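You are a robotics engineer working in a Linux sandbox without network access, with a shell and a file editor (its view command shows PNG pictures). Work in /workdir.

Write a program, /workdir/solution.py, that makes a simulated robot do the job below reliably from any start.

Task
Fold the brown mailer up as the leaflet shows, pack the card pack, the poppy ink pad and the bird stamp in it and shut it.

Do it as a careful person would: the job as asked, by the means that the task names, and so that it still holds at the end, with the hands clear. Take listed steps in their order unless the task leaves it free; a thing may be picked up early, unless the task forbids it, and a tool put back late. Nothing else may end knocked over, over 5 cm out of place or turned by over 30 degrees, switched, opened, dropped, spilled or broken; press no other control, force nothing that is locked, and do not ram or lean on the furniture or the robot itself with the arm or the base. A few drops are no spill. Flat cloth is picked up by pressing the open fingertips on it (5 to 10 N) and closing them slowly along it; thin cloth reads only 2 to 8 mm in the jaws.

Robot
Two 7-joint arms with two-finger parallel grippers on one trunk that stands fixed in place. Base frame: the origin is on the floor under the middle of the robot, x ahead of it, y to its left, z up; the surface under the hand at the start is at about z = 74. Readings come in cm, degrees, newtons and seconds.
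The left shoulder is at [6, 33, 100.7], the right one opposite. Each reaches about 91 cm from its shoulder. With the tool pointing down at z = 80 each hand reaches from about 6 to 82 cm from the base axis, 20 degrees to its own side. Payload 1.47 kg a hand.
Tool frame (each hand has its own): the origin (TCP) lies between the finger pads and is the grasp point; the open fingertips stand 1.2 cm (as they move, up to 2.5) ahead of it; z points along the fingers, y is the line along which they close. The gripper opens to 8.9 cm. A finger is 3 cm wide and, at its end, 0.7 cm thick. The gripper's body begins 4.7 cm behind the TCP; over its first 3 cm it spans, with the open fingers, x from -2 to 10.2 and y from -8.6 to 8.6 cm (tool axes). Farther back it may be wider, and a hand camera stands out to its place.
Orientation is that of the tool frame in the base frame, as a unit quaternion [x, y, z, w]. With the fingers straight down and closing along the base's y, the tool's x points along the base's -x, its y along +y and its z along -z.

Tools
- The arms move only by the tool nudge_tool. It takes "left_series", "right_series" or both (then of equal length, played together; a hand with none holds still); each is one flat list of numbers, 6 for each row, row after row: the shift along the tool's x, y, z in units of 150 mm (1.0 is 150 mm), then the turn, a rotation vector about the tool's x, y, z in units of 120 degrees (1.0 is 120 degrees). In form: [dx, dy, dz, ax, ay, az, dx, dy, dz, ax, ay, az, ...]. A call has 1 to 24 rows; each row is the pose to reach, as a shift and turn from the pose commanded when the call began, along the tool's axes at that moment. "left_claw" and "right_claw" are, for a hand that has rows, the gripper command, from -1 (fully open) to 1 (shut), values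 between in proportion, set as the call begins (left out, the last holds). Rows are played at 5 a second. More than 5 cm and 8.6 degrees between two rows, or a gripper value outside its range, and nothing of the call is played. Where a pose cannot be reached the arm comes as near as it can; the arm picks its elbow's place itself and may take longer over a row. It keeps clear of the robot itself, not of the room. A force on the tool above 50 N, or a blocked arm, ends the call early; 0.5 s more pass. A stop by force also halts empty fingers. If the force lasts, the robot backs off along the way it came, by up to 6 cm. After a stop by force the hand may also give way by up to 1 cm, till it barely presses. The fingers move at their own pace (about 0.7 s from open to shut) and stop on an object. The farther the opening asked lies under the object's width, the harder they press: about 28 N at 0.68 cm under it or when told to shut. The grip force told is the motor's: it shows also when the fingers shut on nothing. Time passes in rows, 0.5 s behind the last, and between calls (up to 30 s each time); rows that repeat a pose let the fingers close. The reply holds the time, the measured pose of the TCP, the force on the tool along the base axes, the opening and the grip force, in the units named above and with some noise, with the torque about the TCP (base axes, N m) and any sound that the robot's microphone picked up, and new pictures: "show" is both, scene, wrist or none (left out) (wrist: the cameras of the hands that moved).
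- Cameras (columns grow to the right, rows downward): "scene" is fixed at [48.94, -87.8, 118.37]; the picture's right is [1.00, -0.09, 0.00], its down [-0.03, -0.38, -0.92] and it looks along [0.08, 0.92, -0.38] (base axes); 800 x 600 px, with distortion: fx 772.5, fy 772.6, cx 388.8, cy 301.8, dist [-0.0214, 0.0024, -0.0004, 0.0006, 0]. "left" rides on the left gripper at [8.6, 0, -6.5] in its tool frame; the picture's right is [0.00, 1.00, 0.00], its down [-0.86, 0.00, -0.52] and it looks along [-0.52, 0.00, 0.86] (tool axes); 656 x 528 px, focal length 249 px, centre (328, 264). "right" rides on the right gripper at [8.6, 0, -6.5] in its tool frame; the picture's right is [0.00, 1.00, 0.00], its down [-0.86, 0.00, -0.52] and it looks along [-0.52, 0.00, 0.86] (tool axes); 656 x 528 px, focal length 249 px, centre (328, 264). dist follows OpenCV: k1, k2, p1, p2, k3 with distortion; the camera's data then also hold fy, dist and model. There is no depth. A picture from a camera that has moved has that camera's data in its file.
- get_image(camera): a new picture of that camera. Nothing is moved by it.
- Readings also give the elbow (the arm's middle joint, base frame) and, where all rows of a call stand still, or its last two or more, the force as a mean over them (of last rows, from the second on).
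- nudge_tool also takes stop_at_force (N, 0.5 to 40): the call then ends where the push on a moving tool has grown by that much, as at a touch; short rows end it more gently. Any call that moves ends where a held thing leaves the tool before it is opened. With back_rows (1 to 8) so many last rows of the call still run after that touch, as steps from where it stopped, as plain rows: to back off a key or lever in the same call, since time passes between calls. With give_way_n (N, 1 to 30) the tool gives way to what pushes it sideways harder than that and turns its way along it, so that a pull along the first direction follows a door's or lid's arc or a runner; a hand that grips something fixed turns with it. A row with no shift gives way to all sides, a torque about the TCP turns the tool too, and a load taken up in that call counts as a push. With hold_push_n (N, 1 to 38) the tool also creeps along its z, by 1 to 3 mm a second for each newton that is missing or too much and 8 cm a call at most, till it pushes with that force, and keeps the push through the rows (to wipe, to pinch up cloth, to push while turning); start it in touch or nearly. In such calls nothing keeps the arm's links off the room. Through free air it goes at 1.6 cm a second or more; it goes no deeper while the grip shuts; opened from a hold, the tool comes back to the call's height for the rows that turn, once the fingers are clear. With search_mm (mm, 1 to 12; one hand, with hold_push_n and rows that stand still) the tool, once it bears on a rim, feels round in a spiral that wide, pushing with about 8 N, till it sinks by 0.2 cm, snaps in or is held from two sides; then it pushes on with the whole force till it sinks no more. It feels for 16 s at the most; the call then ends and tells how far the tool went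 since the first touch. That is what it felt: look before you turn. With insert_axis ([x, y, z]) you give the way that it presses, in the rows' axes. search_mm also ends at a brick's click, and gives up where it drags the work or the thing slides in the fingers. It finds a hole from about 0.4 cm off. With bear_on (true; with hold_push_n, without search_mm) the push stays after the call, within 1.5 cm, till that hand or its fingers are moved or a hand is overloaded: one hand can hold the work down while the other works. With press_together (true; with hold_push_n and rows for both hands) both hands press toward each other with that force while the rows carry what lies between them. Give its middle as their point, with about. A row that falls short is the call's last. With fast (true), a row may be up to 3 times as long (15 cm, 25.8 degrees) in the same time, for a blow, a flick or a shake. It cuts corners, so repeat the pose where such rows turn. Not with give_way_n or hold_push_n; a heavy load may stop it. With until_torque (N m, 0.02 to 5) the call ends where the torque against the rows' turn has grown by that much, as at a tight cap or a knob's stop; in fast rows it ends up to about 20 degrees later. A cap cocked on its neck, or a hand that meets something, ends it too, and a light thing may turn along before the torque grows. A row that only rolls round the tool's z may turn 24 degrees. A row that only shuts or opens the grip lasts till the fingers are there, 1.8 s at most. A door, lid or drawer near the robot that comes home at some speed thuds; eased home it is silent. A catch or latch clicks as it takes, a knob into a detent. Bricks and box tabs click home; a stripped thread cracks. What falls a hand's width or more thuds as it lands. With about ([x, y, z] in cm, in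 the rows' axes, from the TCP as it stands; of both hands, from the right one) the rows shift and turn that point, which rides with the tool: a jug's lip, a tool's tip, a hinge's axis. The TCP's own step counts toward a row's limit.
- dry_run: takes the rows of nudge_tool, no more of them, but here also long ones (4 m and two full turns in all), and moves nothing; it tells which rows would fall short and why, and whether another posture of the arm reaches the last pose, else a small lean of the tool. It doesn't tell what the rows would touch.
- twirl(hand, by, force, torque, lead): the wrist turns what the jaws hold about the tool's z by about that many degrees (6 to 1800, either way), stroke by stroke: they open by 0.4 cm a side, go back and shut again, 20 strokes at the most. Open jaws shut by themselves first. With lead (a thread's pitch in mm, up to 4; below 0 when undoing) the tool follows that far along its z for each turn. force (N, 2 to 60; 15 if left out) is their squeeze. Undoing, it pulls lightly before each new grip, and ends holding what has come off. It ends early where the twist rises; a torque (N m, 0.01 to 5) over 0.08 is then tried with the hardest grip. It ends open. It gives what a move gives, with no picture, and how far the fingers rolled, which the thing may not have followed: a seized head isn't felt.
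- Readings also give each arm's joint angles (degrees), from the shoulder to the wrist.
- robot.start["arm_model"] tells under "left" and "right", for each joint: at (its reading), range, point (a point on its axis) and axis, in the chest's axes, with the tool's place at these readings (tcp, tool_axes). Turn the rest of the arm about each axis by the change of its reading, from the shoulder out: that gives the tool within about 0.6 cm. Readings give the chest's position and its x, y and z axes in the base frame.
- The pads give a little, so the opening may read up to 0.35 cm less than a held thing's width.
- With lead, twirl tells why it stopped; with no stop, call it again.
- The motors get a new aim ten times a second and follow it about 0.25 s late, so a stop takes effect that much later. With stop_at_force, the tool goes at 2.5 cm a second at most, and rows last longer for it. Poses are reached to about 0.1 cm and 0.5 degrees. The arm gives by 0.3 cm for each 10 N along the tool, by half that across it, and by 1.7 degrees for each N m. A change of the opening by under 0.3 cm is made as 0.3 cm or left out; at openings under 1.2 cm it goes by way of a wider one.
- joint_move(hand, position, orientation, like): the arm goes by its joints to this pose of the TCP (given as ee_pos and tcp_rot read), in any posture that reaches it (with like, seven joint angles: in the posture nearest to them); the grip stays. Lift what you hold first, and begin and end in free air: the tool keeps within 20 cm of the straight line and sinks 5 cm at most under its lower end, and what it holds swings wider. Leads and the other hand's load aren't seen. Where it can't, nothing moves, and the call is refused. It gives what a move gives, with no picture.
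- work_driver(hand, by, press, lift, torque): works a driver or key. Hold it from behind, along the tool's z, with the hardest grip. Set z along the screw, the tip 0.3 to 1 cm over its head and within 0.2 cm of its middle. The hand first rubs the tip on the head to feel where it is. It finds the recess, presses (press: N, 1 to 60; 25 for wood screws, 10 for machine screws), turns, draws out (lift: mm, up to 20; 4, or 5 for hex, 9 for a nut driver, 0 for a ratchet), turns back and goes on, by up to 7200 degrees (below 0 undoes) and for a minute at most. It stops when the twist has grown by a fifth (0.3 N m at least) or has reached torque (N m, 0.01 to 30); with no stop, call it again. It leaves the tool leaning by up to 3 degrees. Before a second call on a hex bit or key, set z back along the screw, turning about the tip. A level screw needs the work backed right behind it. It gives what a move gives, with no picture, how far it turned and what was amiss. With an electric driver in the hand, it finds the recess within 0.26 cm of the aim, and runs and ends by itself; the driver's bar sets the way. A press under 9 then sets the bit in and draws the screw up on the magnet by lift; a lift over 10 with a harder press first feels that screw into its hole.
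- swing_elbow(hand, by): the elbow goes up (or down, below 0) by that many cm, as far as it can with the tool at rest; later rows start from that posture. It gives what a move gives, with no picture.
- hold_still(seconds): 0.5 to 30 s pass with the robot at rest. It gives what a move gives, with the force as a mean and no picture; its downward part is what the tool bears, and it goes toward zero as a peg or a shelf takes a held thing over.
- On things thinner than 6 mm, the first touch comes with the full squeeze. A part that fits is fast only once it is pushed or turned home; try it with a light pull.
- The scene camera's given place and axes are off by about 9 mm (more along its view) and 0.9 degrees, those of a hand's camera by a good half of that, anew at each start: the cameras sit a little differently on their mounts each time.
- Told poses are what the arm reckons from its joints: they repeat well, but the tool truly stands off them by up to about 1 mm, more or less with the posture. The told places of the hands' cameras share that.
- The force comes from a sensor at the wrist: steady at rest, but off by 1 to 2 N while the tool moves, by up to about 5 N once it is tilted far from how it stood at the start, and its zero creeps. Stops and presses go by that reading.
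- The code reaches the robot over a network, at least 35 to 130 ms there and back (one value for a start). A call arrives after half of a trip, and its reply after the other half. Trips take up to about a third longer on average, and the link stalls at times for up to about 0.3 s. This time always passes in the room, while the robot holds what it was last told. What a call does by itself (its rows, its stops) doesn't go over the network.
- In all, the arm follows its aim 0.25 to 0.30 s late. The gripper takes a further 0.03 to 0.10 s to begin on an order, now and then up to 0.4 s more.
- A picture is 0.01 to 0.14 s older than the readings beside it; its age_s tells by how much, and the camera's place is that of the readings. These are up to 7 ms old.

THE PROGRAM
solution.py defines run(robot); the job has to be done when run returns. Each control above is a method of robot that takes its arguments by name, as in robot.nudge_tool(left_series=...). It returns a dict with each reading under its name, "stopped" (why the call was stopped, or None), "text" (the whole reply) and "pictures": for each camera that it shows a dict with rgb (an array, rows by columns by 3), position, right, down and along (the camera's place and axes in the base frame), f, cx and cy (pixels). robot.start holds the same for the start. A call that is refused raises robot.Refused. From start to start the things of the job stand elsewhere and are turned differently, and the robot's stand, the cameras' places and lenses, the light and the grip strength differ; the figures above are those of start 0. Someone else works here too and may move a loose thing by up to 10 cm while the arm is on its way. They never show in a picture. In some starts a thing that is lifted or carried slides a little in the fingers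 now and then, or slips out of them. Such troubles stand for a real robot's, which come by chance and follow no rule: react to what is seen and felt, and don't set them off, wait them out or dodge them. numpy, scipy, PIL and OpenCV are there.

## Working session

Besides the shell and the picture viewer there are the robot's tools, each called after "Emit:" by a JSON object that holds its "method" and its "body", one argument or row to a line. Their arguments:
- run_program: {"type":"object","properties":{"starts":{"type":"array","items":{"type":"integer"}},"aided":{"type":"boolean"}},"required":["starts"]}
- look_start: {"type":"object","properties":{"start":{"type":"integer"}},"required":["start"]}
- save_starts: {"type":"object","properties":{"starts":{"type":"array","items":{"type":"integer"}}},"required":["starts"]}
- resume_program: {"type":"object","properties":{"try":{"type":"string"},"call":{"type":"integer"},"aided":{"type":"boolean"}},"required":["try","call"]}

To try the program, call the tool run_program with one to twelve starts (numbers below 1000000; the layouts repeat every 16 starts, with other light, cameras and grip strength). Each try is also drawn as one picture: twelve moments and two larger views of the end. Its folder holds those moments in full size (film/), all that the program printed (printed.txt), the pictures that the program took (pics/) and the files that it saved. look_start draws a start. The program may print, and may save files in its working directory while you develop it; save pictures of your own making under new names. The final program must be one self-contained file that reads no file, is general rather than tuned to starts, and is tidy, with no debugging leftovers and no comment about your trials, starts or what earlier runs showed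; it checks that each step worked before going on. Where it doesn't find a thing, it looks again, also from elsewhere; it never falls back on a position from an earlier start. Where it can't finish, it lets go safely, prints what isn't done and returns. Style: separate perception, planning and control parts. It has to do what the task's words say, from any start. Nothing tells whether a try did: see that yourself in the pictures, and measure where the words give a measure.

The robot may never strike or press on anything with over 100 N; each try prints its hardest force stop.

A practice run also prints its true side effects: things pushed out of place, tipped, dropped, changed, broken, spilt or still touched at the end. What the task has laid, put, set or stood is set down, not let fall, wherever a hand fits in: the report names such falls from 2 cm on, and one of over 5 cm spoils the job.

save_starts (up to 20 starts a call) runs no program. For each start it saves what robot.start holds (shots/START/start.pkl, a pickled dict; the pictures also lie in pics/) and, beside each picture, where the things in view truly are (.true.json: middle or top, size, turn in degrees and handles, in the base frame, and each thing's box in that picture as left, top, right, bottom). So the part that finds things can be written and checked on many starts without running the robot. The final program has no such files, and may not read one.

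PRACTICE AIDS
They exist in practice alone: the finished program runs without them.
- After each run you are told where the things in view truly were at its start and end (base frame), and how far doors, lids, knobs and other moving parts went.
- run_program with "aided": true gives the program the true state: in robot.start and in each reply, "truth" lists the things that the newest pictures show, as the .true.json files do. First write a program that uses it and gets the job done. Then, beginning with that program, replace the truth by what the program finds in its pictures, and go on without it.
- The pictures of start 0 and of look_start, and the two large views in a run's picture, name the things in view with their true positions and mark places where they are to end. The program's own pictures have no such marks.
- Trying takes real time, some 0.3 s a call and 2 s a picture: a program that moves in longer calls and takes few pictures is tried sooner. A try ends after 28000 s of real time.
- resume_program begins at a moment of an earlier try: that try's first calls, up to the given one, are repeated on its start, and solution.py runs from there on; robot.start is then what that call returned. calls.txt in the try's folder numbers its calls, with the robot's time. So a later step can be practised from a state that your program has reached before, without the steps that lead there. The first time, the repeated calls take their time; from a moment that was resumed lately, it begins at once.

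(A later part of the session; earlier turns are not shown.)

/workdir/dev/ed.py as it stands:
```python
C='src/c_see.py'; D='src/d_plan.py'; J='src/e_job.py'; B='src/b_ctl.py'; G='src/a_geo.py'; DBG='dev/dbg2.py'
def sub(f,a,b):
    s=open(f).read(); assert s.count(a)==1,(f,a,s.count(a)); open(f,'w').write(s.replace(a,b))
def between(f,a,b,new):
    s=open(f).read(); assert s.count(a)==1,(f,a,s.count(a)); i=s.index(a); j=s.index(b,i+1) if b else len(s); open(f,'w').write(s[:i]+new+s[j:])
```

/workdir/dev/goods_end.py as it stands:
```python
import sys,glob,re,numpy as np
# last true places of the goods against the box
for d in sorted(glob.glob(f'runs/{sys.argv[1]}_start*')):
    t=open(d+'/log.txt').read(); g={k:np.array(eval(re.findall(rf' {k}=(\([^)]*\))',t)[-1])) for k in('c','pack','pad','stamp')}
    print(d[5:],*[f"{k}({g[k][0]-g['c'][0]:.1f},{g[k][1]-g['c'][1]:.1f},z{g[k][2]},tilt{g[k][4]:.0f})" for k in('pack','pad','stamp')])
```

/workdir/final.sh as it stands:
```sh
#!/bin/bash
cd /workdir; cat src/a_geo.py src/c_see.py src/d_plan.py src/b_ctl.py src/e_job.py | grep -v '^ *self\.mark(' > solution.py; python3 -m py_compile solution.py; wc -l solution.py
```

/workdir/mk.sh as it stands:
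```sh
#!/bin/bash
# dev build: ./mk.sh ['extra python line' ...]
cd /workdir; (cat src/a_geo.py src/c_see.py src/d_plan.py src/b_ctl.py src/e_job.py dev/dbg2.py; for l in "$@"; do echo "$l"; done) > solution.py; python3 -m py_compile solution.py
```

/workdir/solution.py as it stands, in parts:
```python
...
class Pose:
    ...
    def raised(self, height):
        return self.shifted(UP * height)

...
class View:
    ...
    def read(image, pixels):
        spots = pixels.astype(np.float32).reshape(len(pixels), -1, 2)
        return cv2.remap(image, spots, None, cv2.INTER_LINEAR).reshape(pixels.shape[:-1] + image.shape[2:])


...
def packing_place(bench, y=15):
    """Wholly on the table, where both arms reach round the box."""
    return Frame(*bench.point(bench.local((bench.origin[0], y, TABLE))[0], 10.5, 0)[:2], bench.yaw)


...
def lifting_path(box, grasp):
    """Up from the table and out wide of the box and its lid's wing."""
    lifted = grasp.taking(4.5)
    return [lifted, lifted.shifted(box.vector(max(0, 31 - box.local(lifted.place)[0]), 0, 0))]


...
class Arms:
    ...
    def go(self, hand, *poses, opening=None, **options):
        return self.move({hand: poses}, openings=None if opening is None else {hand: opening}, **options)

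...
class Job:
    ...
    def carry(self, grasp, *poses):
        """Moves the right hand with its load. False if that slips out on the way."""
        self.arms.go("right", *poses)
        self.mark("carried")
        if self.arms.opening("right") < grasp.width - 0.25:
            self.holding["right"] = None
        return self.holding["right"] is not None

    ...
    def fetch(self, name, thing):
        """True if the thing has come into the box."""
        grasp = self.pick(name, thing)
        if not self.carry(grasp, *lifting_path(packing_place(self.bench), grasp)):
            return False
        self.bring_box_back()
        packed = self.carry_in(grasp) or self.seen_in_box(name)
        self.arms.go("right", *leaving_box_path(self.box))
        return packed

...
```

Emit:
{"method": "resume_program", "body": {
  "try": "054_start96",
  "call": 203,
  "aided": true
}}

```text
start 96: the program ran to its end; ended at 749 s after 244 calls; force stops 0; side effects: none; picture: runs/057_start96/film.png
truly, at the start (base frame, cm): brown mailer middle [54.5, 7.8, 74.1], turned -60.0 degrees; card pack middle [64.2, -32.7, 75.2], turned -140.0 degrees; brown mailer inside top [54.9, 8.0, 74.3], turned -60.0 degrees; poppy ink pad middle [58.8, -25.5, 75.2], turned -147.0 degrees; bird stamp middle [53.8, -18.6, 75.3], turned -137.0 degrees; brown mailer left front ear middle [40.0, 13.5, 74.1], turned to -0.0 degrees (shut 90.0, open 0.0); brown mailer left outer wall middle [47.7, 19.4, 74.1], turned to 0.0 degrees (shut 90.0, open 0.0); brown mailer left wall top middle [45.6, 22.9, 74.1], turned to 0.0 degrees (shut 90.0, open 0.0); brown mailer front wall middle [46.1, 2.9, 74.1], turned to 0.0 degrees (shut 90.0, open 0.0); brown mailer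 left inner wall middle [43.7, 26.3, 74.1], turned to 0.0 degrees (shut 90.0, open 0.0); brown mailer left back ear middle [56.6, 23.3, 74.1], turned to 0.0 degrees (shut 90.0, open 0.0); brown mailer back wall middle [63.0, 12.8, 74.1], turned to -0.0 degrees (shut 90.0, open 0.0); order tray middle [59.1, -25.9, 74.6], turned -143.0 degrees; brown mailer right front ear middle [52.4, -7.7, 74.1], turned to -0.0 degrees (shut 90.0, open 0.0); brown mailer right outer wall middle [61.3, -3.8, 74.1], turned to 0.0 degrees (shut 90.0, open 0.0); brown mailer left lid wing middle [65.5, 27.5, 74.1], turned to 0.0 degrees (shut 90.0, open 0.0)
truly, at the end (base frame, cm): brown mailer left wall top middle [49.5, 24.4, 81.4], turned to 91.6 degrees (shut 90.0, open 0.0); brown mailer right wall top middle [49.9, 5.4, 81.5], turned to 87.2 degrees (shut 90.0, open 0.0); brown mailer left outer wall middle [49.5, 24.8, 77.8], turned to 89.6 degrees (shut 90.0, open 0.0); brown mailer right outer wall middle [49.9, 5.1, 77.8], turned to 89.6 degrees (shut 90.0, open 0.0); brown mailer left inner wall middle [49.5, 24.1, 77.8], turned to 87.8 degrees (shut 90.0, open 0.0); brown mailer right lid wing middle [50.0, 6.2, 78.5], turned to 89.5 degrees (shut 90.0, open 0.0); brown mailer right inner wall middle [49.9, 5.8, 77.9], turned to 92.3 degrees (shut 90.0, open 0.0); brown mailer left lid wing middle [49.6, 23.3, 78.5], turned to 96.6 degrees (shut 90.0, open 0.0); order tray middle [59.0, -25.9, 74.6], turned -143.0 degrees; brown mailer back wall middle [55.8, 15.1, 77.8], turned to 91.0 degrees (shut 90.0, open 0.0); brown mailer lid middle [49.7, 14.9, 81.2], turned to 91.1 degrees (shut 90.0, open 0.0); brown mailer tuck flap middle [43.8, 14.8, 77.7], turned to 88.5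 degrees (shut 90.0, open 0.0); brown mailer front wall middle [43.5, 14.8, 77.8], turned to 89.2 degrees (shut 90.0, open 0.0); yellow t-shirt middle [77.9, 71.2, 77.8], its own corners (two of the hem, then the upper outer ends) [[72.2, 71.6, 74.5], [76.0, 71.0, 74.5], [80.4, 61.6, 74.5], [73.2, 79.1, 74.5]], the middle of its top edge [87.4, 70.5, 74.5], 20% lying open; plywood shirt bin middle [78.0, 70.5, 76.5], turned -90.0 degrees
truly, parts that move: brown mailer left front ear turns from 90 (shut) to 0 (open) degrees: -0 at the start, -0 to 89.6 on the way, 89.5 at the end; brown mailer left outer wall turns from 90 (shut) to 0 (open) degrees: 0 at the start, 0 to 89.6 on the way, 89.6 at the end; brown mailer left wall top turns from 90 (shut) to 0 (open) degrees: 0 at the start, 0 to 91.7 on the way, 91.6 at the end; brown mailer front wall turns from 90 (shut) to 0 (open) degrees: 0 at the start, 0 to 90.1 on the way, 89.2 at the end; brown mailer left inner wall turns from 90 (shut) to 0 (open) degrees: 0 at the start, 0 to 87.8 on the way, 87.8 at the end; brown mailer left back ear turns from 90 (shut) to 0 (open) degrees: 0 at the start, 0 to 89.6 on the way, 89.6 at the end; brown mailer back wall turns from 90 (shut) to 0 (open) degrees: -0 at the start, -0 to 91.1 on the way, 91 at the end; brown mailer right front ear turns from 90 (shut) to 0 (open) degrees: -0 at the start, -0 to 89.7 on the way, 89.5 at the end
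```

```bash
cd /workdir && grep -E 'SLIP|TROUBLE|LOST|inbox|DONE|GAVE|find' runs/057_start96/log.txt | cut -c1-150; python3 dev/goods_end.py 057; ./final.sh; cp solution.py dev/final_v2.py; mkdir -p dev/src_057; cp src/*.py dev/src_057/; awk 'length>120' solution.py
```

```text
8:find1 e(-0.1,0.1,-0) #206 t325 | rw=7 lt=92 rt=87 lo=90 ro=90 lfe=90 li=88 rfe=90 ri=92 lbe=90 F=88 B=87 c=(49.7,15.1,-90,0) pack=(64.1,-32.7,75.2,-
8:find2 e(-0.0,0.0,-0) #209 t329 | 
8:LET SLIP #218 t346 |r[13.2 -0.0 10.6] F[-0 0 0] w5.11 | rbe=90 pack=(49.6,1.8,74.8,0,0) <heard: thud>
8:find4 e(0.1,-0.4,-0) #225 t356 | 
8:find6 e(-0.3,0.0,0) #236 t373 |l[-4.4 -6.2 3.6] F[0 -2 5] w0.29 | F=90 c=(49.8,25.7,-90,0)
8:inbox9 ok #254 t398 |r[0.0 0.3 11.0] F[-0 0 0] w6.52 | pack=(50.3,15.2,75.1,-1,0) <row 5 (right hand): force on tool changed by as much as >
9:find10 e(-0.0,0.0,0) #258 t407 | 
9:find11 e(-0.1,-0.0,0) #261 t411 | 
9:LET SLIP #271 t428 |r[12.6 -3.2 10.8] F[-0 0 -0] w4.2 | pad=(46.4,2.6,74.8,2,0) <heard: thud>
9:find13 e(0.1,-0.5,-1) #278 t439 | 
9:find15 e(-0.3,0.0,-1) #289 t454 |l[-4.4 -6.1 3.8] F[2 -3 8] w0.29 | c=(49.7,25.6,-90,0) pack=(50.3,25.5,75.1,-1,0)
9:inbox18 ok #307 t481 |r[0.1 0.3 10.9] F[-0 1 0] w5.6 | pad=(50.3,15.1,76.7,-1,0) <row 5 (right hand): force on tool changed by as much as >
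10:find19 e(-0.0,0.1,-1) #311 t488 | 
10:find20 e(-0.0,0.1,-1) #314 t492 | 
10:LET SLIP #323 t508 |r[12.4 -2.0 10.9] F[-0 0 0] w3.8 | stamp=(48.4,2.9,74.9,3,0) <heard: thud>
10:find22 e(0.1,-0.6,-0) #330 t519 | 
10:find24 e(-0.4,-0.1,-1) #341 t535 |l[-4.4 -6.1 3.7] F[0 -1 4] w0.29 | c=(49.7,25.7,-90,0) pack=(50.4,25.5,75.1,-1,0) pad=(50.4,25.4,76.7,-1,0)
10:inbox27 ok #359 t559 |r[0.2 0.2 11.0] F[-0 0 0] w5.21 | stamp=(50.5,15.2,78.4,0,0) <row 5 (right hand): force on tool changed by as much as >
14:DONE #447 t749 | 
057_start96 pack(0.7,-0.1,z75.1,tilt0) pad(0.7,-0.2,z76.7,tilt0) stamp(0.8,0.0,z78.4,tilt0)
1727 solution.py
```

```bash
cd /workdir && python3 - <<'EOF'
exec(open('dev/ed.py').read())
sub(J,'''        if not self.carry(grasp, *lifting_path(packing_place(self.bench), grasp)):
            return False
''','''        way_up = lifting_path(packing_place(self.bench), grasp)
        if not self.carry(grasp, *way_up):
            self.arms.go("right", way_up[-1].raised(8))
            return False
''')
EOF
./mk.sh && python3 dev/mock2.py 0 39.25 q 2>&1 | tail -2 | cut -c1-200; ./final.sh; cp solution.py dev/final_v2.py; cp src/*.py dev/src_057/; md5sum solution.py; grep -c 'mark(\|truth' solution.py
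```

```text
0 t 468 {'8': (3.1, 'right outer wall', 'fing2', '[17 -2 7]'), '9': (3.2, 'right wall top', 'fing', '[13 -2 13]'), '10': (3.2, 'right wall top', 'fing', '[13 -2 13]')}
1729 solution.py
7a31312dfaff9dd4eb121367b209a87f  solution.py
0
```

Emit:
{"method": "run_program", "body": {
  "starts": [401,403,405,406,407,409,410,411,412,413,414,416]
}}

```text
start 401: the program ran to its end; ended at 585 s after 352 calls; force stops 0; side effects: none; picture: runs/058_start401/film.png
truly, at the start (base frame, cm): brown mailer middle [57.9, 19.8, 74.1], turned -87.0 degrees; card pack middle [71.3, -19.5, 75.2], turned -63.0 degrees; brown mailer inside top [58.3, 19.8, 74.3], turned -87.0 degrees; poppy ink pad middle [63.0, -23.2, 75.2], turned -70.0 degrees; bird stamp middle [55.3, -26.7, 75.3], turned -60.0 degrees; brown mailer front wall middle [48.1, 19.2, 74.1], turned to 0.0 degrees (shut 90.0, open 0.0); brown mailer left front ear middle [47.5, 31.5, 74.1], turned to -0.0 degrees (shut 90.0, open 0.0); brown mailer right front ear middle [48.9, 7.0, 74.1], turned to -0.0 degrees (shut 90.0, open 0.0); brown mailer left outer wall middle [57.1, 33.3, 74.1], turned to 0.0 degrees (shut 90.0, open 0.0); brown mailer right outer wall middle [58.7, 6.3, 74.1], turned to 0.0 degrees (shut 90.0, open 0.0); brown mailer left wall top middle [56.9, 37.2, 74.1], turned to 0.0 degrees (shut 90.0, open 0.0); order tray middle [63.5, -23.0, 74.6], turned -66.0 degrees; brown mailer right inner wall middle [59.1, -1.6, 74.1], turned to 0.0 degrees (shut 90.0, open 0.0); brown mailer right wall top middle [58.9, 2.3, 74.1], turned to 0.0 degrees (shut 90.0, open 0.0); brown mailer back wall middle [67.7, 20.3, 74.1], turned to -0.0 degrees (shut 90.0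, open 0.0); brown mailer left inner wall middle [56.6, 41.2, 74.1], turned to 0.0 degrees (shut 90.0, open 0.0)
truly, at the end (base frame, cm): brown mailer right wall top middle [54.6, 5.5, 81.5], turned to 84.7 degrees (shut 90.0, open 0.0); brown mailer left wall top middle [53.8, 24.6, 81.4], turned to 91.1 degrees (shut 90.0, open 0.0); order tray middle [63.5, -23.0, 74.6], turned -66.0 degrees; brown mailer right outer wall middle [54.7, 5.2, 77.8], turned to 89.6 degrees (shut 90.0, open 0.0); brown mailer left outer wall middle [53.8, 24.9, 77.8], turned to 89.6 degrees (shut 90.0, open 0.0); brown mailer right inner wall middle [54.6, 5.9, 77.9], turned to 94.7 degrees (shut 90.0, open 0.0); brown mailer right lid wing middle [54.7, 6.5, 78.5], turned to 92.1 degrees (shut 90.0, open 0.0); brown mailer left lid wing middle [54.0, 23.6, 78.5], turned to 92.7 degrees (shut 90.0, open 0.0); brown mailer left inner wall middle [53.9, 24.2, 77.8], turned to 88.3 degrees (shut 90.0, open 0.0); brown mailer back wall middle [60.3, 15.3, 77.8], turned to 91.0 degrees (shut 90.0, open 0.0); brown mailer lid middle [54.3, 15.0, 81.2], turned to 91.1 degrees (shut 90.0, open 0.0); brown mailer tuck flap middle [48.3, 14.8, 77.7], turned to 88.5 degrees (shut 90.0, open 0.0); brown mailer front wall middle [48.0, 14.8, 77.8], turned to 89.2 degrees (shut 90.0, open 0.0); plywood shirt bin middle [83.0, 75.5, 76.5], turned -90.0 degrees
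truly, parts that move: brown mailer front wall turns from 90 (shut) to 0 (open) degrees: 0 at the start, -5.2 to 136.3 on the way, 89.2 at the end; brown mailer left front ear turns from 90 (shut) to 0 (open) degrees: -0 at the start, -2.4 to 146.5 on the way, 89.6 at the end; brown mailer right front ear turns from 90 (shut) to 0 (open) degrees: -0 at the start, -2.4 to 151.4 on the way, 89.5 at the end; brown mailer left outer wall turns from 90 (shut) to 0 (open) degrees: 0 at the start, -0.1 to 90.3 on the way, 89.6 at the end; brown mailer right outer wall turns from 90 (shut) to 0 (open) degrees: 0 at the start, -0.2 to 90.3 on the way, 89.6 at the end; brown mailer left wall top turns from 90 (shut) to 0 (open) degrees: 0 at the start, 0 to 98.2 on the way, 91.1 at the end; brown mailer right inner wall turns from 90 (shut) to 0 (open) degrees: 0 at the start, 0 to 106.8 on the way, 94.7 at the end; brown mailer right wall top turns from 90 (shut) to 0 (open) degrees: 0 at the start, 0 to 96.3 on the way, 84.7 at the end
The mailer is folded, packed and shut.

start 403: the program ran to its end; ended at 565 s after 342 calls; force stops 0; side effects: none; picture: runs/058_start403/film.png
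truly, at the start (base frame, cm): brown mailer middle [54.8, 18.1, 74.1], turned -100.0 degrees; card pack middle [56.7, -18.4, 75.2], turned 86.0 degrees; brown mailer inside top [55.2, 18.1, 74.3], turned -100.0 degrees; poppy ink pad middle [65.6, -19.5, 75.2], turned 79.0 degrees; bird stamp middle [74.1, -20.5, 75.3], turned 89.0 degrees; order tray middle [65.1, -19.5, 74.6], turned 83.0 degrees; brown mailer right inner wall middle [51.1, -3.0, 74.1], turned to 0.0 degrees (shut 90.0, open 0.0); brown mailer right wall top middle [51.8, 0.9, 74.1], turned to 0.0 degrees (shut 90.0, open 0.0); brown mailer right front ear middle [43.2, 7.7, 74.1], turned to -0.0 degrees (shut 90.0, open 0.0); brown mailer right outer wall middle [52.5, 4.8, 74.1], turned to 0.0 degrees (shut 90.0, open 0.0); brown mailer front wall middle [45.1, 19.8, 74.1], turned to 0.0 degrees (shut 90.0, open 0.0); brown mailer right back ear middle [62.2, 4.4, 74.1], turned to 0.0 degrees (shut 90.0, open 0.0); brown mailer left front ear middle [47.3, 31.9, 74.1], turned to -0.0 degrees (shut 90.0, open 0.0); brown mailer right lid wing middle [72.0, 3.6, 74.1], turned to 0.0 degrees (shut 90.0, open 0.0); brown mailer back wall middle [64.4, 16.5, 74.1], turned to -0.0 degrees (shut 90.0, open 0.0); brown mailer left outer wall middle [57.1, 31.4, 74.1], turned to 0.0 degrees (shut 90.0, open 0.0)
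truly, at the end (base frame, cm): order tray middle [65.1, -19.5, 74.6], turned 83.0 degrees; brown mailer right wall top middle [49.7, 5.3, 81.5], turned to 87.3 degrees (shut 90.0, open 0.0); brown mailer left wall top middle [49.5, 24.4, 81.5], turned to 90.3 degrees (shut 90.0, open 0.0); brown mailer right outer wall middle [49.7, 5.0, 77.8], turned to 89.6 degrees (shut 90.0, open 0.0); brown mailer left outer wall middle [49.5, 24.7, 77.8], turned to 89.6 degrees (shut 90.0, open 0.0); brown mailer right lid wing middle [49.8, 6.2, 78.5], turned to 90.5 degrees (shut 90.0, open 0.0); brown mailer right inner wall middle [49.6, 5.7, 77.9], turned to 92.2 degrees (shut 90.0, open 0.0); brown mailer left inner wall middle [49.5, 24.0, 77.9], turned to 89.2 degrees (shut 90.0, open 0.0); brown mailer left lid wing middle [49.6, 23.4, 78.5], turned to 93.8 degrees (shut 90.0, open 0.0); brown mailer back wall middle [55.6, 14.9, 77.8], turned to 91.0 degrees (shut 90.0, open 0.0); brown mailer lid middle [49.6, 14.8, 81.2], turned to 91.1 degrees (shut 90.0, open 0.0); brown mailer tuck flap middle [43.7, 14.8, 77.7], turned to 88.5 degrees (shut 90.0, open 0.0); brown mailer front wall middle [43.4, 14.8, 77.8], turned to 89.2 degrees (shut 90.0, open 0.0); yellow t-shirt middle [77.9, 71.2, 77.8], its own corners (two of the hem, then the upper outer ends) [[72.2, 71.6, 74.5], [76.0, 71.0, 74.5], [80.4, 61.6, 74.5], [73.2, 79.1, 74.5]], the middle of its top edge [87.4, 70.5, 74.5], 20% lying open; plywood shirt bin middle [78.0, 70.5, 76.5], turned -90.0 degrees
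truly, parts that move: brown mailer right inner wall turns from 90 (shut) to 0 (open) degrees: 0 at the start, 0 to 107.2 on the way, 92.2 at the end; brown mailer right wall top turns from 90 (shut) to 0 (open) degrees: 0 at the start, 0 to 99.7 on the way, 87.3 at the end; brown mailer right front ear turns from 90 (shut) to 0 (open) degrees: -0 at the start, -4.3 to 148.8 on the way, 89.5 at the end; brown mailer right outer wall turns from 90 (shut) to 0 (open) degrees: 0 at the start, -0.1 to 90.3 on the way, 89.6 at the end; brown mailer front wall turns from 90 (shut) to 0 (open) degrees: 0 at the start, -4.9 to 137.7 on the way, 89.2 at the end; brown mailer right back ear turns from 90 (shut) to 0 (open) degrees: 0 at the start, -2 to 137.7 on the way, 89.6 at the end; brown mailer left front ear turns from 90 (shut) to 0 (open) degrees: -0 at the start, -4.3 to 145.5 on the way, 89.6 at the end; brown mailer right lid wing turns from 90 (shut) to 0 (open) degrees: 0 at the start, 0 to 155.3 on the way, 90.5 at the end
The mailer is folded, packed and shut.

start 405: the program ran to its end; ended at 603 s after 353 calls; force stops 0; side effects: none; picture: runs/058_start405/film.png
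truly, at the start (base frame, cm): brown mailer middle [53.1, 24.2, 74.1], turned -118.0 degrees; card pack middle [55.2, -7.7, 75.2], turned 17.0 degrees; brown mailer inside top [53.5, 24.0, 74.3], turned -118.0 degrees; poppy ink pad middle [57.4, -16.4, 75.2], turned 10.0 degrees; bird stamp middle [59.5, -24.7, 75.3], turned 20.0 degrees; order tray middle [57.3, -15.9, 74.6], turned 14.0 degrees; brown mailer right inner wall middle [43.1, 5.2, 74.1], turned to 0.0 degrees (shut 90.0, open 0.0); brown mailer right wall top middle [44.9, 8.7, 74.1], turned to 0.0 degrees (shut 90.0, open 0.0); brown mailer right back ear middle [55.9, 8.8, 74.1], turned to 0.0 degrees (shut 90.0, open 0.0); brown mailer right outer wall middle [46.8, 12.2, 74.1], turned to 0.0 degrees (shut 90.0, open 0.0); brown mailer right front ear middle [38.8, 17.8, 74.1], turned to -0.0 degrees (shut 90.0, open 0.0); brown mailer front wall middle [44.5, 28.7, 74.1], turned to 0.0 degrees (shut 90.0, open 0.0); brown mailer right lid wing middle [65.0, 4.9, 74.1], turned to 0.0 degrees (shut 90.0, open 0.0); brown mailer left front ear middle [50.3, 39.5, 74.1], turned to -0.0 degrees (shut 90.0, open 0.0); brown mailer back wall middle [61.8, 19.6, 74.1], turned to -0.0 degrees (shut 90.0, open 0.0); brown mailer left outer wall middle [59.4, 36.1, 74.1], turned to 0.0 degrees (shut 90.0, open 0.0)
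truly, at the end (base frame, cm): brown mailer middle [49.7, 14.9, 74.1], turned -89.0 degrees; order tray middle [57.3, -15.9, 74.6], turned 14.0 degrees; brown mailer right wall top middle [49.8, 5.3, 81.5], turned to 87.4 degrees (shut 90.0, open 0.0); brown mailer left wall top middle [49.5, 24.4, 81.5], turned to 90.1 degrees (shut 90.0, open 0.0); brown mailer left outer wall middle [49.5, 24.7, 77.8], turned to 89.6 degrees (shut 90.0, open 0.0); brown mailer right outer wall middle [49.8, 5.0, 77.8], turned to 89.6 degrees (shut 90.0, open 0.0); brown mailer right lid wing middle [49.9, 6.1, 78.5], turned to 89.5 degrees (shut 90.0, open 0.0); brown mailer right inner wall middle [49.8, 5.7, 77.9], turned to 92.0 degrees (shut 90.0, open 0.0); brown mailer left inner wall middle [49.5, 24.0, 77.9], turned to 89.3 degrees (shut 90.0, open 0.0); brown mailer left lid wing middle [49.7, 23.2, 78.5], turned to 97.0 degrees (shut 90.0, open 0.0); brown mailer left front ear middle [46.1, 24.3, 77.7], turned to 89.5 degrees (shut 90.0, open 0.0); brown mailer back wall middle [55.8, 15.0, 77.8], turned to 91.0 degrees (shut 90.0, open 0.0); brown mailer lid middle [49.7, 14.9, 81.2], turned to 91.1 degrees (shut 90.0, open 0.0); brown mailer tuck flap middle [43.8, 14.8, 77.7], turned to 88.5 degrees (shut 90.0, open 0.0); brown mailer front wall middle [43.5, 14.7, 77.8], turned to 89.2 degrees (shut 90.0, open 0.0); long spring quoin middle [60.8, 38.8, 49.9], turned 0.0 degrees
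truly, parts that move: brown mailer right inner wall turns from 90 (shut) to 0 (open) degrees: 0 at the start, 0 to 105.4 on the way, 92 at the end; brown mailer right wall top turns from 90 (shut) to 0 (open) degrees: 0 at the start, 0 to 99.7 on the way, 87.4 at the end; brown mailer right back ear turns from 90 (shut) to 0 (open) degrees: 0 at the start, -1.8 to 135.1 on the way, 89.6 at the end; brown mailer right outer wall turns from 90 (shut) to 0 (open) degrees: 0 at the start, 0 to 90.3 on the way, 89.6 at the end; brown mailer right front ear turns from 90 (shut) to 0 (open) degrees: -0 at the start, -5.4 to 148.5 on the way, 89.5 at the end; brown mailer front wall turns from 90 (shut) to 0 (open) degrees: 0 at the start, -4.6 to 138.5 on the way, 89.2 at the end; brown mailer right lid wing turns from 90 (shut) to 0 (open) degrees: 0 at the start, 0 to 152.4 on the way, 89.5 at the end; brown mailer left front ear turns from 90 (shut) to 0 (open) degrees: -0 at the start, -5.4 to 148.2 on the way, 89.5 at the end
The mailer is folded, packed and shut.

start 406: the program ran to its end; ended at 608 s after 363 calls; force stops 0; side effects: none; picture: runs/058_start406/film.png
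truly, at the start (base frame, cm): brown mailer middle [57.8, 17.0, 74.1], turned -55.0 degrees; card pack middle [59.9, -20.9, 75.2], turned 56.0 degrees; brown mailer inside top [58.1, 17.3, 74.3], turned -55.0 degrees; poppy ink pad middle [67.1, -26.3, 75.2], turned 49.0 degrees; bird stamp middle [74.0, -31.4, 75.3], turned 59.0 degrees; brown mailer left front ear middle [42.9, 21.5, 74.1], turned to -0.0 degrees (shut 90.0, open 0.0); brown mailer front wall middle [49.8, 11.4, 74.1], turned to 0.0 degrees (shut 90.0, open 0.0); brown mailer left outer wall middle [50.1, 28.1, 74.1], turned to -0.0 degrees (shut 90.0, open 0.0); brown mailer left wall top middle [47.8, 31.3, 74.1], turned to 0.0 degrees (shut 90.0, open 0.0); brown mailer left inner wall middle [45.5, 34.6, 74.1], turned to 0.0 degrees (shut 90.0, open 0.0); brown mailer right front ear middle [56.9, 1.4, 74.1], turned to -0.0 degrees (shut 90.0, open 0.0); brown mailer left back ear middle [58.7, 32.6, 74.1], turned to 0.0 degrees (shut 90.0, open 0.0); brown mailer back wall middle [65.9, 22.7, 74.1], turned to -0.0 degrees (shut 90.0, open 0.0); brown mailer right outer wall middle [65.6, 6.0, 74.1], turned to 0.0 degrees (shut 90.0, open 0.0); brown mailer right wall top middle [67.9, 2.7, 74.1], turned to 0.0 degrees (shut 90.0, open 0.0); brown mailer right back ear middle [72.8, 12.5, 74.1], turned to 0.0 degrees (shut 90.0, open 0.0)
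truly, at the end (base frame, cm): brown mailer left wall top middle [54.8, 24.3, 81.5], turned to 90.2 degrees (shut 90.0, open 0.0); brown mailer right wall top middle [54.7, 5.2, 81.5], turned to 83.5 degrees (shut 90.0, open 0.0); brown mailer left outer wall middle [54.9, 24.6, 77.8], turned to 89.6 degrees (shut 90.0, open 0.0); brown mailer right outer wall middle [54.7, 4.9, 77.8], turned to 89.7 degrees (shut 90.0, open 0.0); brown mailer left inner wall middle [54.8, 23.9, 77.9], turned to 89.3 degrees (shut 90.0, open 0.0); brown mailer right inner wall middle [54.7, 5.6, 77.9], turned to 95.9 degrees (shut 90.0, open 0.0); brown mailer left lid wing middle [55.0, 23.3, 78.5], turned to 93.0 degrees (shut 90.0, open 0.0); brown mailer right lid wing middle [54.8, 6.1, 78.5], turned to 91.8 degrees (shut 90.0, open 0.0); order tray middle [66.7, -26.0, 74.6], turned 53.0 degrees; brown mailer back wall middle [60.9, 14.7, 77.8], turned to 91.0 degrees (shut 90.0, open 0.0); brown mailer lid middle [54.8, 14.8, 81.2], turned to 91.1 degrees (shut 90.0, open 0.0); brown mailer tuck flap middle [48.9, 14.8, 77.7], turned to 88.5 degrees (shut 90.0, open 0.0); brown mailer front wall middle [48.6, 14.8, 77.8], turned to 89.2 degrees (shut 90.0, open 0.0); yellow t-shirt middle [82.9, 66.2, 77.8], its own corners (two of the hem, then the upper outer ends) [[77.2, 66.6, 74.5], [81.0, 66.0, 74.5], [85.4, 56.6, 74.5], [78.2, 74.1, 74.5]], the middle of its top edge [92.4, 65.5, 74.5], 20% lying open; plywood shirt bin middle [83.0, 65.5, 76.5], turned -90.0 degrees; furniture tray middle [79.0, 31.0, 49.1], turned -90.0 degrees
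truly, parts that move: brown mailer left front ear turns from 90 (shut) to 0 (open) degrees: -0 at the start, -4.1 to 146.4 on the way, 89.6 at the end; brown mailer front wall turns from 90 (shut) to 0 (open) degrees: 0 at the start, -5.1 to 137.6 on the way, 89.2 at the end; brown mailer left outer wall turns from 90 (shut) to 0 (open) degrees: -0 at the start, -0.1 to 90.3 on the way, 89.6 at the end; brown mailer left wall top turns from 90 (shut) to 0 (open) degrees: 0 at the start, 0 to 98.2 on the way, 90.2 at the end; brown mailer left inner wall turns from 90 (shut) to 0 (open) degrees: 0 at the start, 0 to 104.6 on the way, 89.3 at the end; brown mailer right front ear turns from 90 (shut) to 0 (open) degrees: -0 at the start, -4.1 to 147.7 on the way, 89.6 at the end; brown mailer left back ear turns from 90 (shut) to 0 (open) degrees: 0 at the start, -1.6 to 136.4 on the way, 89.6 at the end; brown mailer back wall turns from 90 (shut) to 0 (open) degrees: -0 at the start, -1.4 to 91.1 on the way, 91 at the end
The mailer is folded, packed and shut.

start 407: the program ran to its end; ended at 597 s after 353 calls; force stops 0; side effects: none; picture: runs/058_start407/film.png
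truly, at the start (base frame, cm): brown mailer middle [56.9, 24.1, 74.1], turned -62.0 degrees; card pack middle [55.0, -13.2, 75.2], turned 25.0 degrees; brown mailer inside top [57.3, 24.3, 74.3], turned -62.0 degrees; poppy ink pad middle [58.3, -21.5, 75.2], turned 18.0 degrees; bird stamp middle [61.5, -29.4, 75.3], turned 28.0 degrees; order tray middle [58.2, -21.1, 74.6], turned 22.0 degrees; brown mailer front wall middle [48.3, 19.6, 74.1], turned to 0.0 degrees (shut 90.0, open 0.0); brown mailer right front ear middle [54.0, 8.8, 74.1], turned to -0.0 degrees (shut 90.0, open 0.0); brown mailer left front ear middle [42.7, 30.5, 74.1], turned to -0.0 degrees (shut 90.0, open 0.0); brown mailer right outer wall middle [63.2, 12.2, 74.1], turned to 0.0 degrees (shut 90.0, open 0.0); brown mailer left outer wall middle [50.7, 36.1, 74.1], turned to 0.0 degrees (shut 90.0, open 0.0); brown mailer right wall top middle [65.0, 8.6, 74.1], turned to 0.0 degrees (shut 90.0, open 0.0); brown mailer left wall top middle [48.8, 39.6, 74.1], turned to 0.0 degrees (shut 90.0, open 0.0); brown mailer right inner wall middle [66.8, 5.2, 74.1], turned to 0.0 degrees (shut 90.0, open 0.0); brown mailer back wall middle [65.6, 28.7, 74.1], turned to -0.0 degrees (shut 90.0, open 0.0); brown mailer left inner wall middle [47.0, 43.1, 74.1], turned to 0.0 degrees (shut 90.0, open 0.0)
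truly, at the end (base frame, cm): order tray middle [58.2, -21.1, 74.6], turned 22.0 degrees; brown mailer left wall top middle [49.5, 24.4, 81.4], turned to 90.8 degrees (shut 90.0, open 0.0); brown mailer right wall top middle [49.9, 5.3, 81.5], turned to 86.7 degrees (shut 90.0, open 0.0); brown mailer left outer wall middle [49.5, 24.7, 77.8], turned to 89.6 degrees (shut 90.0, open 0.0); brown mailer right outer wall middle [49.9, 5.0, 77.8], turned to 89.6 degrees (shut 90.0, open 0.0); brown mailer left inner wall middle [49.5, 24.0, 77.8], turned to 88.7 degrees (shut 90.0, open 0.0); brown mailer left lid wing middle [49.6, 23.4, 78.5], turned to 92.7 degrees (shut 90.0, open 0.0); brown mailer right lid wing middle [50.0, 6.1, 78.5], turned to 89.3 degrees (shut 90.0, open 0.0); brown mailer right inner wall middle [49.9, 5.7, 77.9], turned to 92.7 degrees (shut 90.0, open 0.0); brown mailer back wall middle [55.8, 15.0, 77.8], turned to 91.0 degrees (shut 90.0, open 0.0); brown mailer lid middle [49.7, 14.8, 81.2], turned to 91.1 degrees (shut 90.0, open 0.0); brown mailer tuck flap middle [43.8, 14.7, 77.7], turned to 88.5 degrees (shut 90.0, open 0.0); brown mailer front wall middle [43.5, 14.7, 77.8], turned to 89.2 degrees (shut 90.0, open 0.0); yellow t-shirt middle [77.9, 76.2, 77.8], its own corners (two of the hem, then the upper outer ends) [[72.2, 76.6, 74.5], [76.0, 76.0, 74.5], [80.4, 66.6, 74.5], [73.2, 84.1, 74.5]], the middle of its top edge [87.4, 75.5, 74.5], 20% lying open; plywood shirt bin middle [78.0, 75.5, 76.5], turned -90.0 degrees
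truly, parts that move: brown mailer front wall turns from 90 (shut) to 0 (open) degrees: 0 at the start, -4.7 to 138.7 on the way, 89.2 at the end; brown mailer right front ear turns from 90 (shut) to 0 (open) degrees: -0 at the start, -5.8 to 146.9 on the way, 89.5 at the end; brown mailer left front ear turns from 90 (shut) to 0 (open) degrees: -0 at the start, -5.8 to 144.3 on the way, 89.6 at the end; brown mailer right outer wall turns from 90 (shut) to 0 (open) degrees: 0 at the start, 0 to 90.3 on the way, 89.6 at the end; brown mailer left outer wall turns from 90 (shut) to 0 (open) degrees: 0 at the start, -0.1 to 90.3 on the way, 89.6 at the end; brown mailer right wall top turns from 90 (shut) to 0 (open) degrees: 0 at the start, 0 to 99.8 on the way, 86.7 at the end; brown mailer left wall top turns from 90 (shut) to 0 (open) degrees: 0 at the start, 0 to 99.6 on the way, 90.8 at the end; brown mailer right inner wall turns from 90 (shut) to 0 (open) degrees: 0 at the start, 0 to 104.6 on the way, 92.7 at the end
The mailer is folded, packed and shut.

start 409: the program ran to its end; ended at 580 s after 345 calls; force stops 0; side effects: none; picture: runs/058_start409/film.png
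truly, at the start (base frame, cm): brown mailer middle [52.7, 21.3, 74.1], turned -100.0 degrees; card pack middle [66.3, -16.9, 75.2], turned 72.0 degrees; brown mailer inside top [53.1, 21.2, 74.3], turned -100.0 degrees; poppy ink pad middle [74.8, -20.1, 75.2], turned 65.0 degrees; bird stamp middle [82.7, -23.1, 75.3], turned 75.0 degrees; brown mailer right front ear middle [41.0, 10.9, 74.1], turned to -0.0 degrees (shut 90.0, open 0.0); brown mailer front wall middle [43.0, 23.0, 74.1], turned to 0.0 degrees (shut 90.0, open 0.0); brown mailer right outer wall middle [50.3, 8.0, 74.1], turned to 0.0 degrees (shut 90.0, open 0.0); brown mailer right wall top middle [49.7, 4.1, 74.1], turned to 0.0 degrees (shut 90.0, open 0.0); brown mailer right inner wall middle [49.0, 0.2, 74.1], turned to 0.0 degrees (shut 90.0, open 0.0); brown mailer right back ear middle [60.1, 7.5, 74.1], turned to 0.0 degrees (shut 90.0, open 0.0); brown mailer back wall middle [62.3, 19.6, 74.1], turned to -0.0 degrees (shut 90.0, open 0.0); brown mailer left front ear middle [45.2, 35.0, 74.1], turned to -0.0 degrees (shut 90.0, open 0.0); brown mailer left outer wall middle [55.0, 34.6, 74.1], turned to 0.0 degrees (shut 90.0, open 0.0); brown mailer left wall top middle [55.7, 38.5, 74.1], turned to 0.0 degrees (shut 90.0, open 0.0); brown mailer left back ear middle [64.3, 31.7, 74.1], turned to 0.0 degrees (shut 90.0, open 0.0)
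truly, at the end (base frame, cm): brown mailer right wall top middle [49.6, 5.3, 81.5], turned to 86.4 degrees (shut 90.0, open 0.0); brown mailer left wall top middle [49.5, 24.4, 81.4], turned to 91.0 degrees (shut 90.0, open 0.0); brown mailer right outer wall middle [49.7, 5.0, 77.8], turned to 89.6 degrees (shut 90.0, open 0.0); brown mailer left outer wall middle [49.5, 24.7, 77.8], turned to 89.6 degrees (shut 90.0, open 0.0); brown mailer right lid wing middle [49.8, 6.2, 78.5], turned to 91.0 degrees (shut 90.0, open 0.0); brown mailer right inner wall middle [49.6, 5.7, 77.9], turned to 93.0 degrees (shut 90.0, open 0.0); brown mailer left inner wall middle [49.5, 24.0, 77.8], turned to 88.5 degrees (shut 90.0, open 0.0); brown mailer left lid wing middle [49.6, 23.3, 78.5], turned to 95.8 degrees (shut 90.0, open 0.0); order tray middle [74.3, -19.9, 74.6], turned 69.0 degrees; brown mailer back wall middle [55.6, 14.9, 77.8], turned to 91.0 degrees (shut 90.0, open 0.0); brown mailer lid middle [49.6, 14.9, 81.2], turned to 91.1 degrees (shut 90.0, open 0.0); brown mailer tuck flap middle [43.7, 14.8, 77.7], turned to 88.5 degrees (shut 90.0, open 0.0); brown mailer front wall middle [43.4, 14.8, 77.8], turned to 89.2 degrees (shut 90.0, open 0.0); yellow t-shirt middle [77.9, 71.2, 77.8], its own corners (two of the hem, then the upper outer ends) [[72.2, 71.6, 74.5], [76.0, 71.0, 74.5], [80.4, 61.6, 74.5], [73.2, 79.1, 74.5]], the middle of its top edge [87.4, 70.5, 74.5], 20% lying open; plywood shirt bin middle [78.0, 70.5, 76.5], turned -90.0 degrees
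truly, parts that move: brown mailer right front ear turns from 90 (shut) to 0 (open) degrees: -0 at the start, -4.5 to 152.8 on the way, 89.5 at the end; brown mailer front wall turns from 90 (shut) to 0 (open) degrees: 0 at the start, -4.7 to 137.9 on the way, 89.2 at the end; brown mailer right outer wall turns from 90 (shut) to 0 (open) degrees: 0 at the start, 0 to 90.3 on the way, 89.6 at the end; brown mailer right wall top turns from 90 (shut) to 0 (open) degrees: 0 at the start, 0 to 99.6 on the way, 86.4 at the end; brown mailer right inner wall turns from 90 (shut) to 0 (open) degrees: 0 at the start, 0 to 106.9 on the way, 93 at the end; brown mailer right back ear turns from 90 (shut) to 0 (open) degrees: 0 at the start, -1.9 to 135 on the way, 89.6 at the end; brown mailer back wall turns from 90 (shut) to 0 (open) degrees: -0 at the start, -1.1 to 91.1 on the way, 91 at the end; brown mailer left front ear turns from 90 (shut) to 0 (open) degrees: -0 at the start, -4.5 to 146.4 on the way, 89.6 at the end
The mailer is folded, packed and shut.

start 410: the program ran to its end; ended at 585 s after 352 calls; force stops 0; side effects: none; picture: runs/058_start410/film.png
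truly, at the start (base frame, cm): brown mailer middle [52.3, 16.2, 74.1], turned -114.0 degrees; card pack middle [60.0, -41.3, 75.2], turned -165.0 degrees; brown mailer inside top [52.7, 16.0, 74.3], turned -114.0 degrees; poppy ink pad middle [58.1, -32.5, 75.2], turned -172.0 degrees; bird stamp middle [56.3, -24.2, 75.3], turned -162.0 degrees; order tray middle [58.2, -33.0, 74.6], turned -168.0 degrees; brown mailer front wall middle [43.4, 20.2, 74.1], turned to 0.0 degrees (shut 90.0, open 0.0); brown mailer right front ear middle [38.4, 9.0, 74.1], turned to -0.0 degrees (shut 90.0, open 0.0); brown mailer right outer wall middle [46.7, 3.9, 74.1], turned to 0.0 degrees (shut 90.0, open 0.0); brown mailer right inner wall middle [43.5, -3.3, 74.1], turned to 0.0 degrees (shut 90.0, open 0.0); brown mailer right wall top middle [45.1, 0.3, 74.1], turned to 0.0 degrees (shut 90.0, open 0.0); brown mailer back wall middle [61.2, 12.2, 74.1], turned to -0.0 degrees (shut 90.0, open 0.0); brown mailer left front ear middle [48.5, 31.4, 74.1], turned to -0.0 degrees (shut 90.0, open 0.0); brown mailer right back ear middle [56.1, 1.1, 74.1], turned to 0.0 degrees (shut 90.0, open 0.0); brown mailer left outer wall middle [57.9, 28.5, 74.1], turned to 0.0 degrees (shut 90.0, open 0.0); brown mailer left wall top middle [59.5, 32.1, 74.1], turned to 0.0 degrees (shut 90.0, open 0.0)
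truly, at the end (base frame, cm): brown mailer left wall top middle [49.6, 24.4, 81.5], turned to 90.0 degrees (shut 90.0, open 0.0); brown mailer right wall top middle [49.8, 5.3, 81.5], turned to 85.4 degrees (shut 90.0, open 0.0); brown mailer left outer wall middle [49.6, 24.7, 77.8], turned to 89.6 degrees (shut 90.0, open 0.0); brown mailer right outer wall middle [49.8, 5.0, 77.8], turned to 89.6 degrees (shut 90.0, open 0.0); brown mailer left inner wall middle [49.6, 24.0, 77.9], turned to 89.4 degrees (shut 90.0, open 0.0); brown mailer right inner wall middle [49.8, 5.7, 77.9], turned to 94.0 degrees (shut 90.0, open 0.0); brown mailer left lid wing middle [49.7, 23.4, 78.5], turned to 92.9 degrees (shut 90.0, open 0.0); brown mailer right lid wing middle [49.9, 6.3, 78.5], turned to 92.4 degrees (shut 90.0, open 0.0); brown mailer back wall middle [55.8, 14.9, 77.8], turned to 91.0 degrees (shut 90.0, open 0.0); order tray middle [58.2, -33.0, 74.6], turned -168.0 degrees; brown mailer lid middle [49.7, 14.9, 81.2], turned to 91.1 degrees (shut 90.0, open 0.0); brown mailer tuck flap middle [43.8, 14.8, 77.7], turned to 88.5 degrees (shut 90.0, open 0.0); brown mailer front wall middle [43.5, 14.8, 77.8], turned to 89.2 degrees (shut 90.0, open 0.0); yellow t-shirt middle [77.9, 66.2, 77.8], its own corners (two of the hem, then the upper outer ends) [[72.2, 66.6, 74.5], [76.0, 66.0, 74.5], [80.4, 56.6, 74.5], [73.2, 74.1, 74.5]], the middle of its top edge [87.4, 65.5, 74.5], 20% lying open; plywood shirt bin middle [78.0, 65.5, 76.5], turned -90.0 degrees
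truly, parts that move: brown mailer front wall turns from 90 (shut) to 0 (open) degrees: 0 at the start, -5 to 137.4 on the way, 89.2 at the end; brown mailer right front ear turns from 90 (shut) to 0 (open) degrees: -0 at the start, -3.9 to 149.9 on the way, 89.5 at the end; brown mailer right outer wall turns from 90 (shut) to 0 (open) degrees: 0 at the start, 0 to 90.3 on the way, 89.6 at the end; brown mailer right inner wall turns from 90 (shut) to 0 (open) degrees: 0 at the start, 0 to 104.6 on the way, 94 at the end; brown mailer right wall top turns from 90 (shut) to 0 (open) degrees: 0 at the start, 0 to 99.6 on the way, 85.4 at the end; brown mailer back wall turns from 90 (shut) to 0 (open) degrees: -0 at the start, -1.3 to 91.1 on the way, 91 at the end; brown mailer left front ear turns from 90 (shut) to 0 (open) degrees: -0 at the start, -3.9 to 146.6 on the way, 89.5 at the end; brown mailer right back ear turns from 90 (shut) to 0 (open) degrees: 0 at the start, -1.4 to 136.8 on the way, 89.6 at the end
The mailer is folded, packed and shut.

start 411: the program ran to its end; ended at 604 s after 352 calls; force stops 0; side effects: none; picture: runs/058_start411/film.png
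truly, at the start (base frame, cm): brown mailer middle [52.5, 19.5, 74.1], turned -69.0 degrees; card pack middle [64.9, -29.8, 75.2], turned -168.0 degrees; brown mailer inside top [52.8, 19.6, 74.3], turned -69.0 degrees; poppy ink pad middle [63.5, -20.9, 75.2], turned -175.0 degrees; bird stamp middle [62.2, -12.5, 75.3], turned -165.0 degrees; brown mailer front wall middle [43.4, 15.9, 74.1], turned to 0.0 degrees (shut 90.0, open 0.0); brown mailer left front ear middle [39.0, 27.4, 74.1], turned to -0.0 degrees (shut 90.0, open 0.0); brown mailer left outer wall middle [47.5, 32.1, 74.1], turned to 0.0 degrees (shut 90.0, open 0.0); brown mailer right front ear middle [47.9, 4.5, 74.1], turned to -0.0 degrees (shut 90.0, open 0.0); brown mailer left wall top middle [46.1, 35.8, 74.1], turned to 0.0 degrees (shut 90.0, open 0.0); brown mailer right outer wall middle [57.4, 6.9, 74.1], turned to 0.0 degrees (shut 90.0, open 0.0); brown mailer back wall middle [61.6, 23.1, 74.1], turned to -0.0 degrees (shut 90.0, open 0.0); order tray middle [63.6, -21.4, 74.6], turned -171.0 degrees; brown mailer left inner wall middle [44.6, 39.4, 74.1], turned to 0.0 degrees (shut 90.0, open 0.0); brown mailer left back ear middle [57.0, 34.4, 74.1], turned to 0.0 degrees (shut 90.0, open 0.0); brown mailer right inner wall middle [60.3, -0.4, 74.1], turned to 0.0 degrees (shut 90.0, open 0.0)
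truly, at the end (base frame, cm): order tray middle [63.6, -21.4, 74.6], turned -171.0 degrees; brown mailer left wall top middle [49.0, 24.6, 81.4], turned to 90.9 degrees (shut 90.0, open 0.0); brown mailer right wall top middle [49.8, 5.6, 81.5], turned to 88.2 degrees (shut 90.0, open 0.0); brown mailer left outer wall middle [49.0, 24.9, 77.8], turned to 89.6 degrees (shut 90.0, open 0.0); brown mailer right outer wall middle [49.8, 5.2, 77.8], turned to 89.6 degrees (shut 90.0, open 0.0); brown mailer left inner wall middle [49.0, 24.2, 77.8], turned to 88.5 degrees (shut 90.0, open 0.0); brown mailer right lid wing middle [49.8, 6.4, 78.5], turned to 90.0 degrees (shut 90.0, open 0.0); brown mailer left lid wing middle [49.2, 23.4, 78.5], turned to 97.2 degrees (shut 90.0, open 0.0); brown mailer right inner wall middle [49.7, 5.9, 77.9], turned to 91.3 degrees (shut 90.0, open 0.0); brown mailer back wall middle [55.5, 15.3, 77.8], turned to 91.0 degrees (shut 90.0, open 0.0); brown mailer lid middle [49.4, 15.1, 81.2], turned to 91.1 degrees (shut 90.0, open 0.0); brown mailer tuck flap middle [43.5, 14.8, 77.7], turned to 88.5 degrees (shut 90.0, open 0.0); brown mailer front wall middle [43.2, 14.8, 77.8], turned to 89.2 degrees (shut 90.0, open 0.0); yellow t-shirt middle [77.9, 76.2, 77.8], its own corners (two of the hem, then the upper outer ends) [[72.2, 76.6, 74.5], [76.0, 76.0, 74.5], [80.4, 66.6, 74.5], [73.2, 84.1, 74.5]], the middle of its top edge [87.4, 75.5, 74.5], 20% lying open; plywood shirt bin middle [78.0, 75.5, 76.5], turned -90.0 degrees
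truly, parts that move: brown mailer front wall turns from 90 (shut) to 0 (open) degrees: 0 at the start, -4.5 to 137.8 on the way, 89.2 at the end; brown mailer left front ear turns from 90 (shut) to 0 (open) degrees: -0 at the start, -4.4 to 146.5 on the way, 89.6 at the end; brown mailer left outer wall turns from 90 (shut) to 0 (open) degrees: 0 at the start, -0.1 to 90.3 on the way, 89.6 at the end; brown mailer right front ear turns from 90 (shut) to 0 (open) degrees: -0 at the start, -4.4 to 148.1 on the way, 89.5 at the end; brown mailer left wall top turns from 90 (shut) to 0 (open) degrees: 0 at the start, 0 to 99.3 on the way, 90.9 at the end; brown mailer right outer wall turns from 90 (shut) to 0 (open) degrees: 0 at the start, 0 to 90.3 on the way, 89.6 at the end; brown mailer back wall turns from 90 (shut) to 0 (open) degrees: -0 at the start, -1.1 to 91.1 on the way, 91 at the end; brown mailer left inner wall turns from 90 (shut) to 0 (open) degrees: 0 at the start, 0 to 105.8 on the way, 88.5 at the end
The mailer is folded, packed and shut.

start 412: the program ran to its end; ended at 597 s after 361 calls; force stops 0; side effects: none; picture: runs/058_start412/film.png
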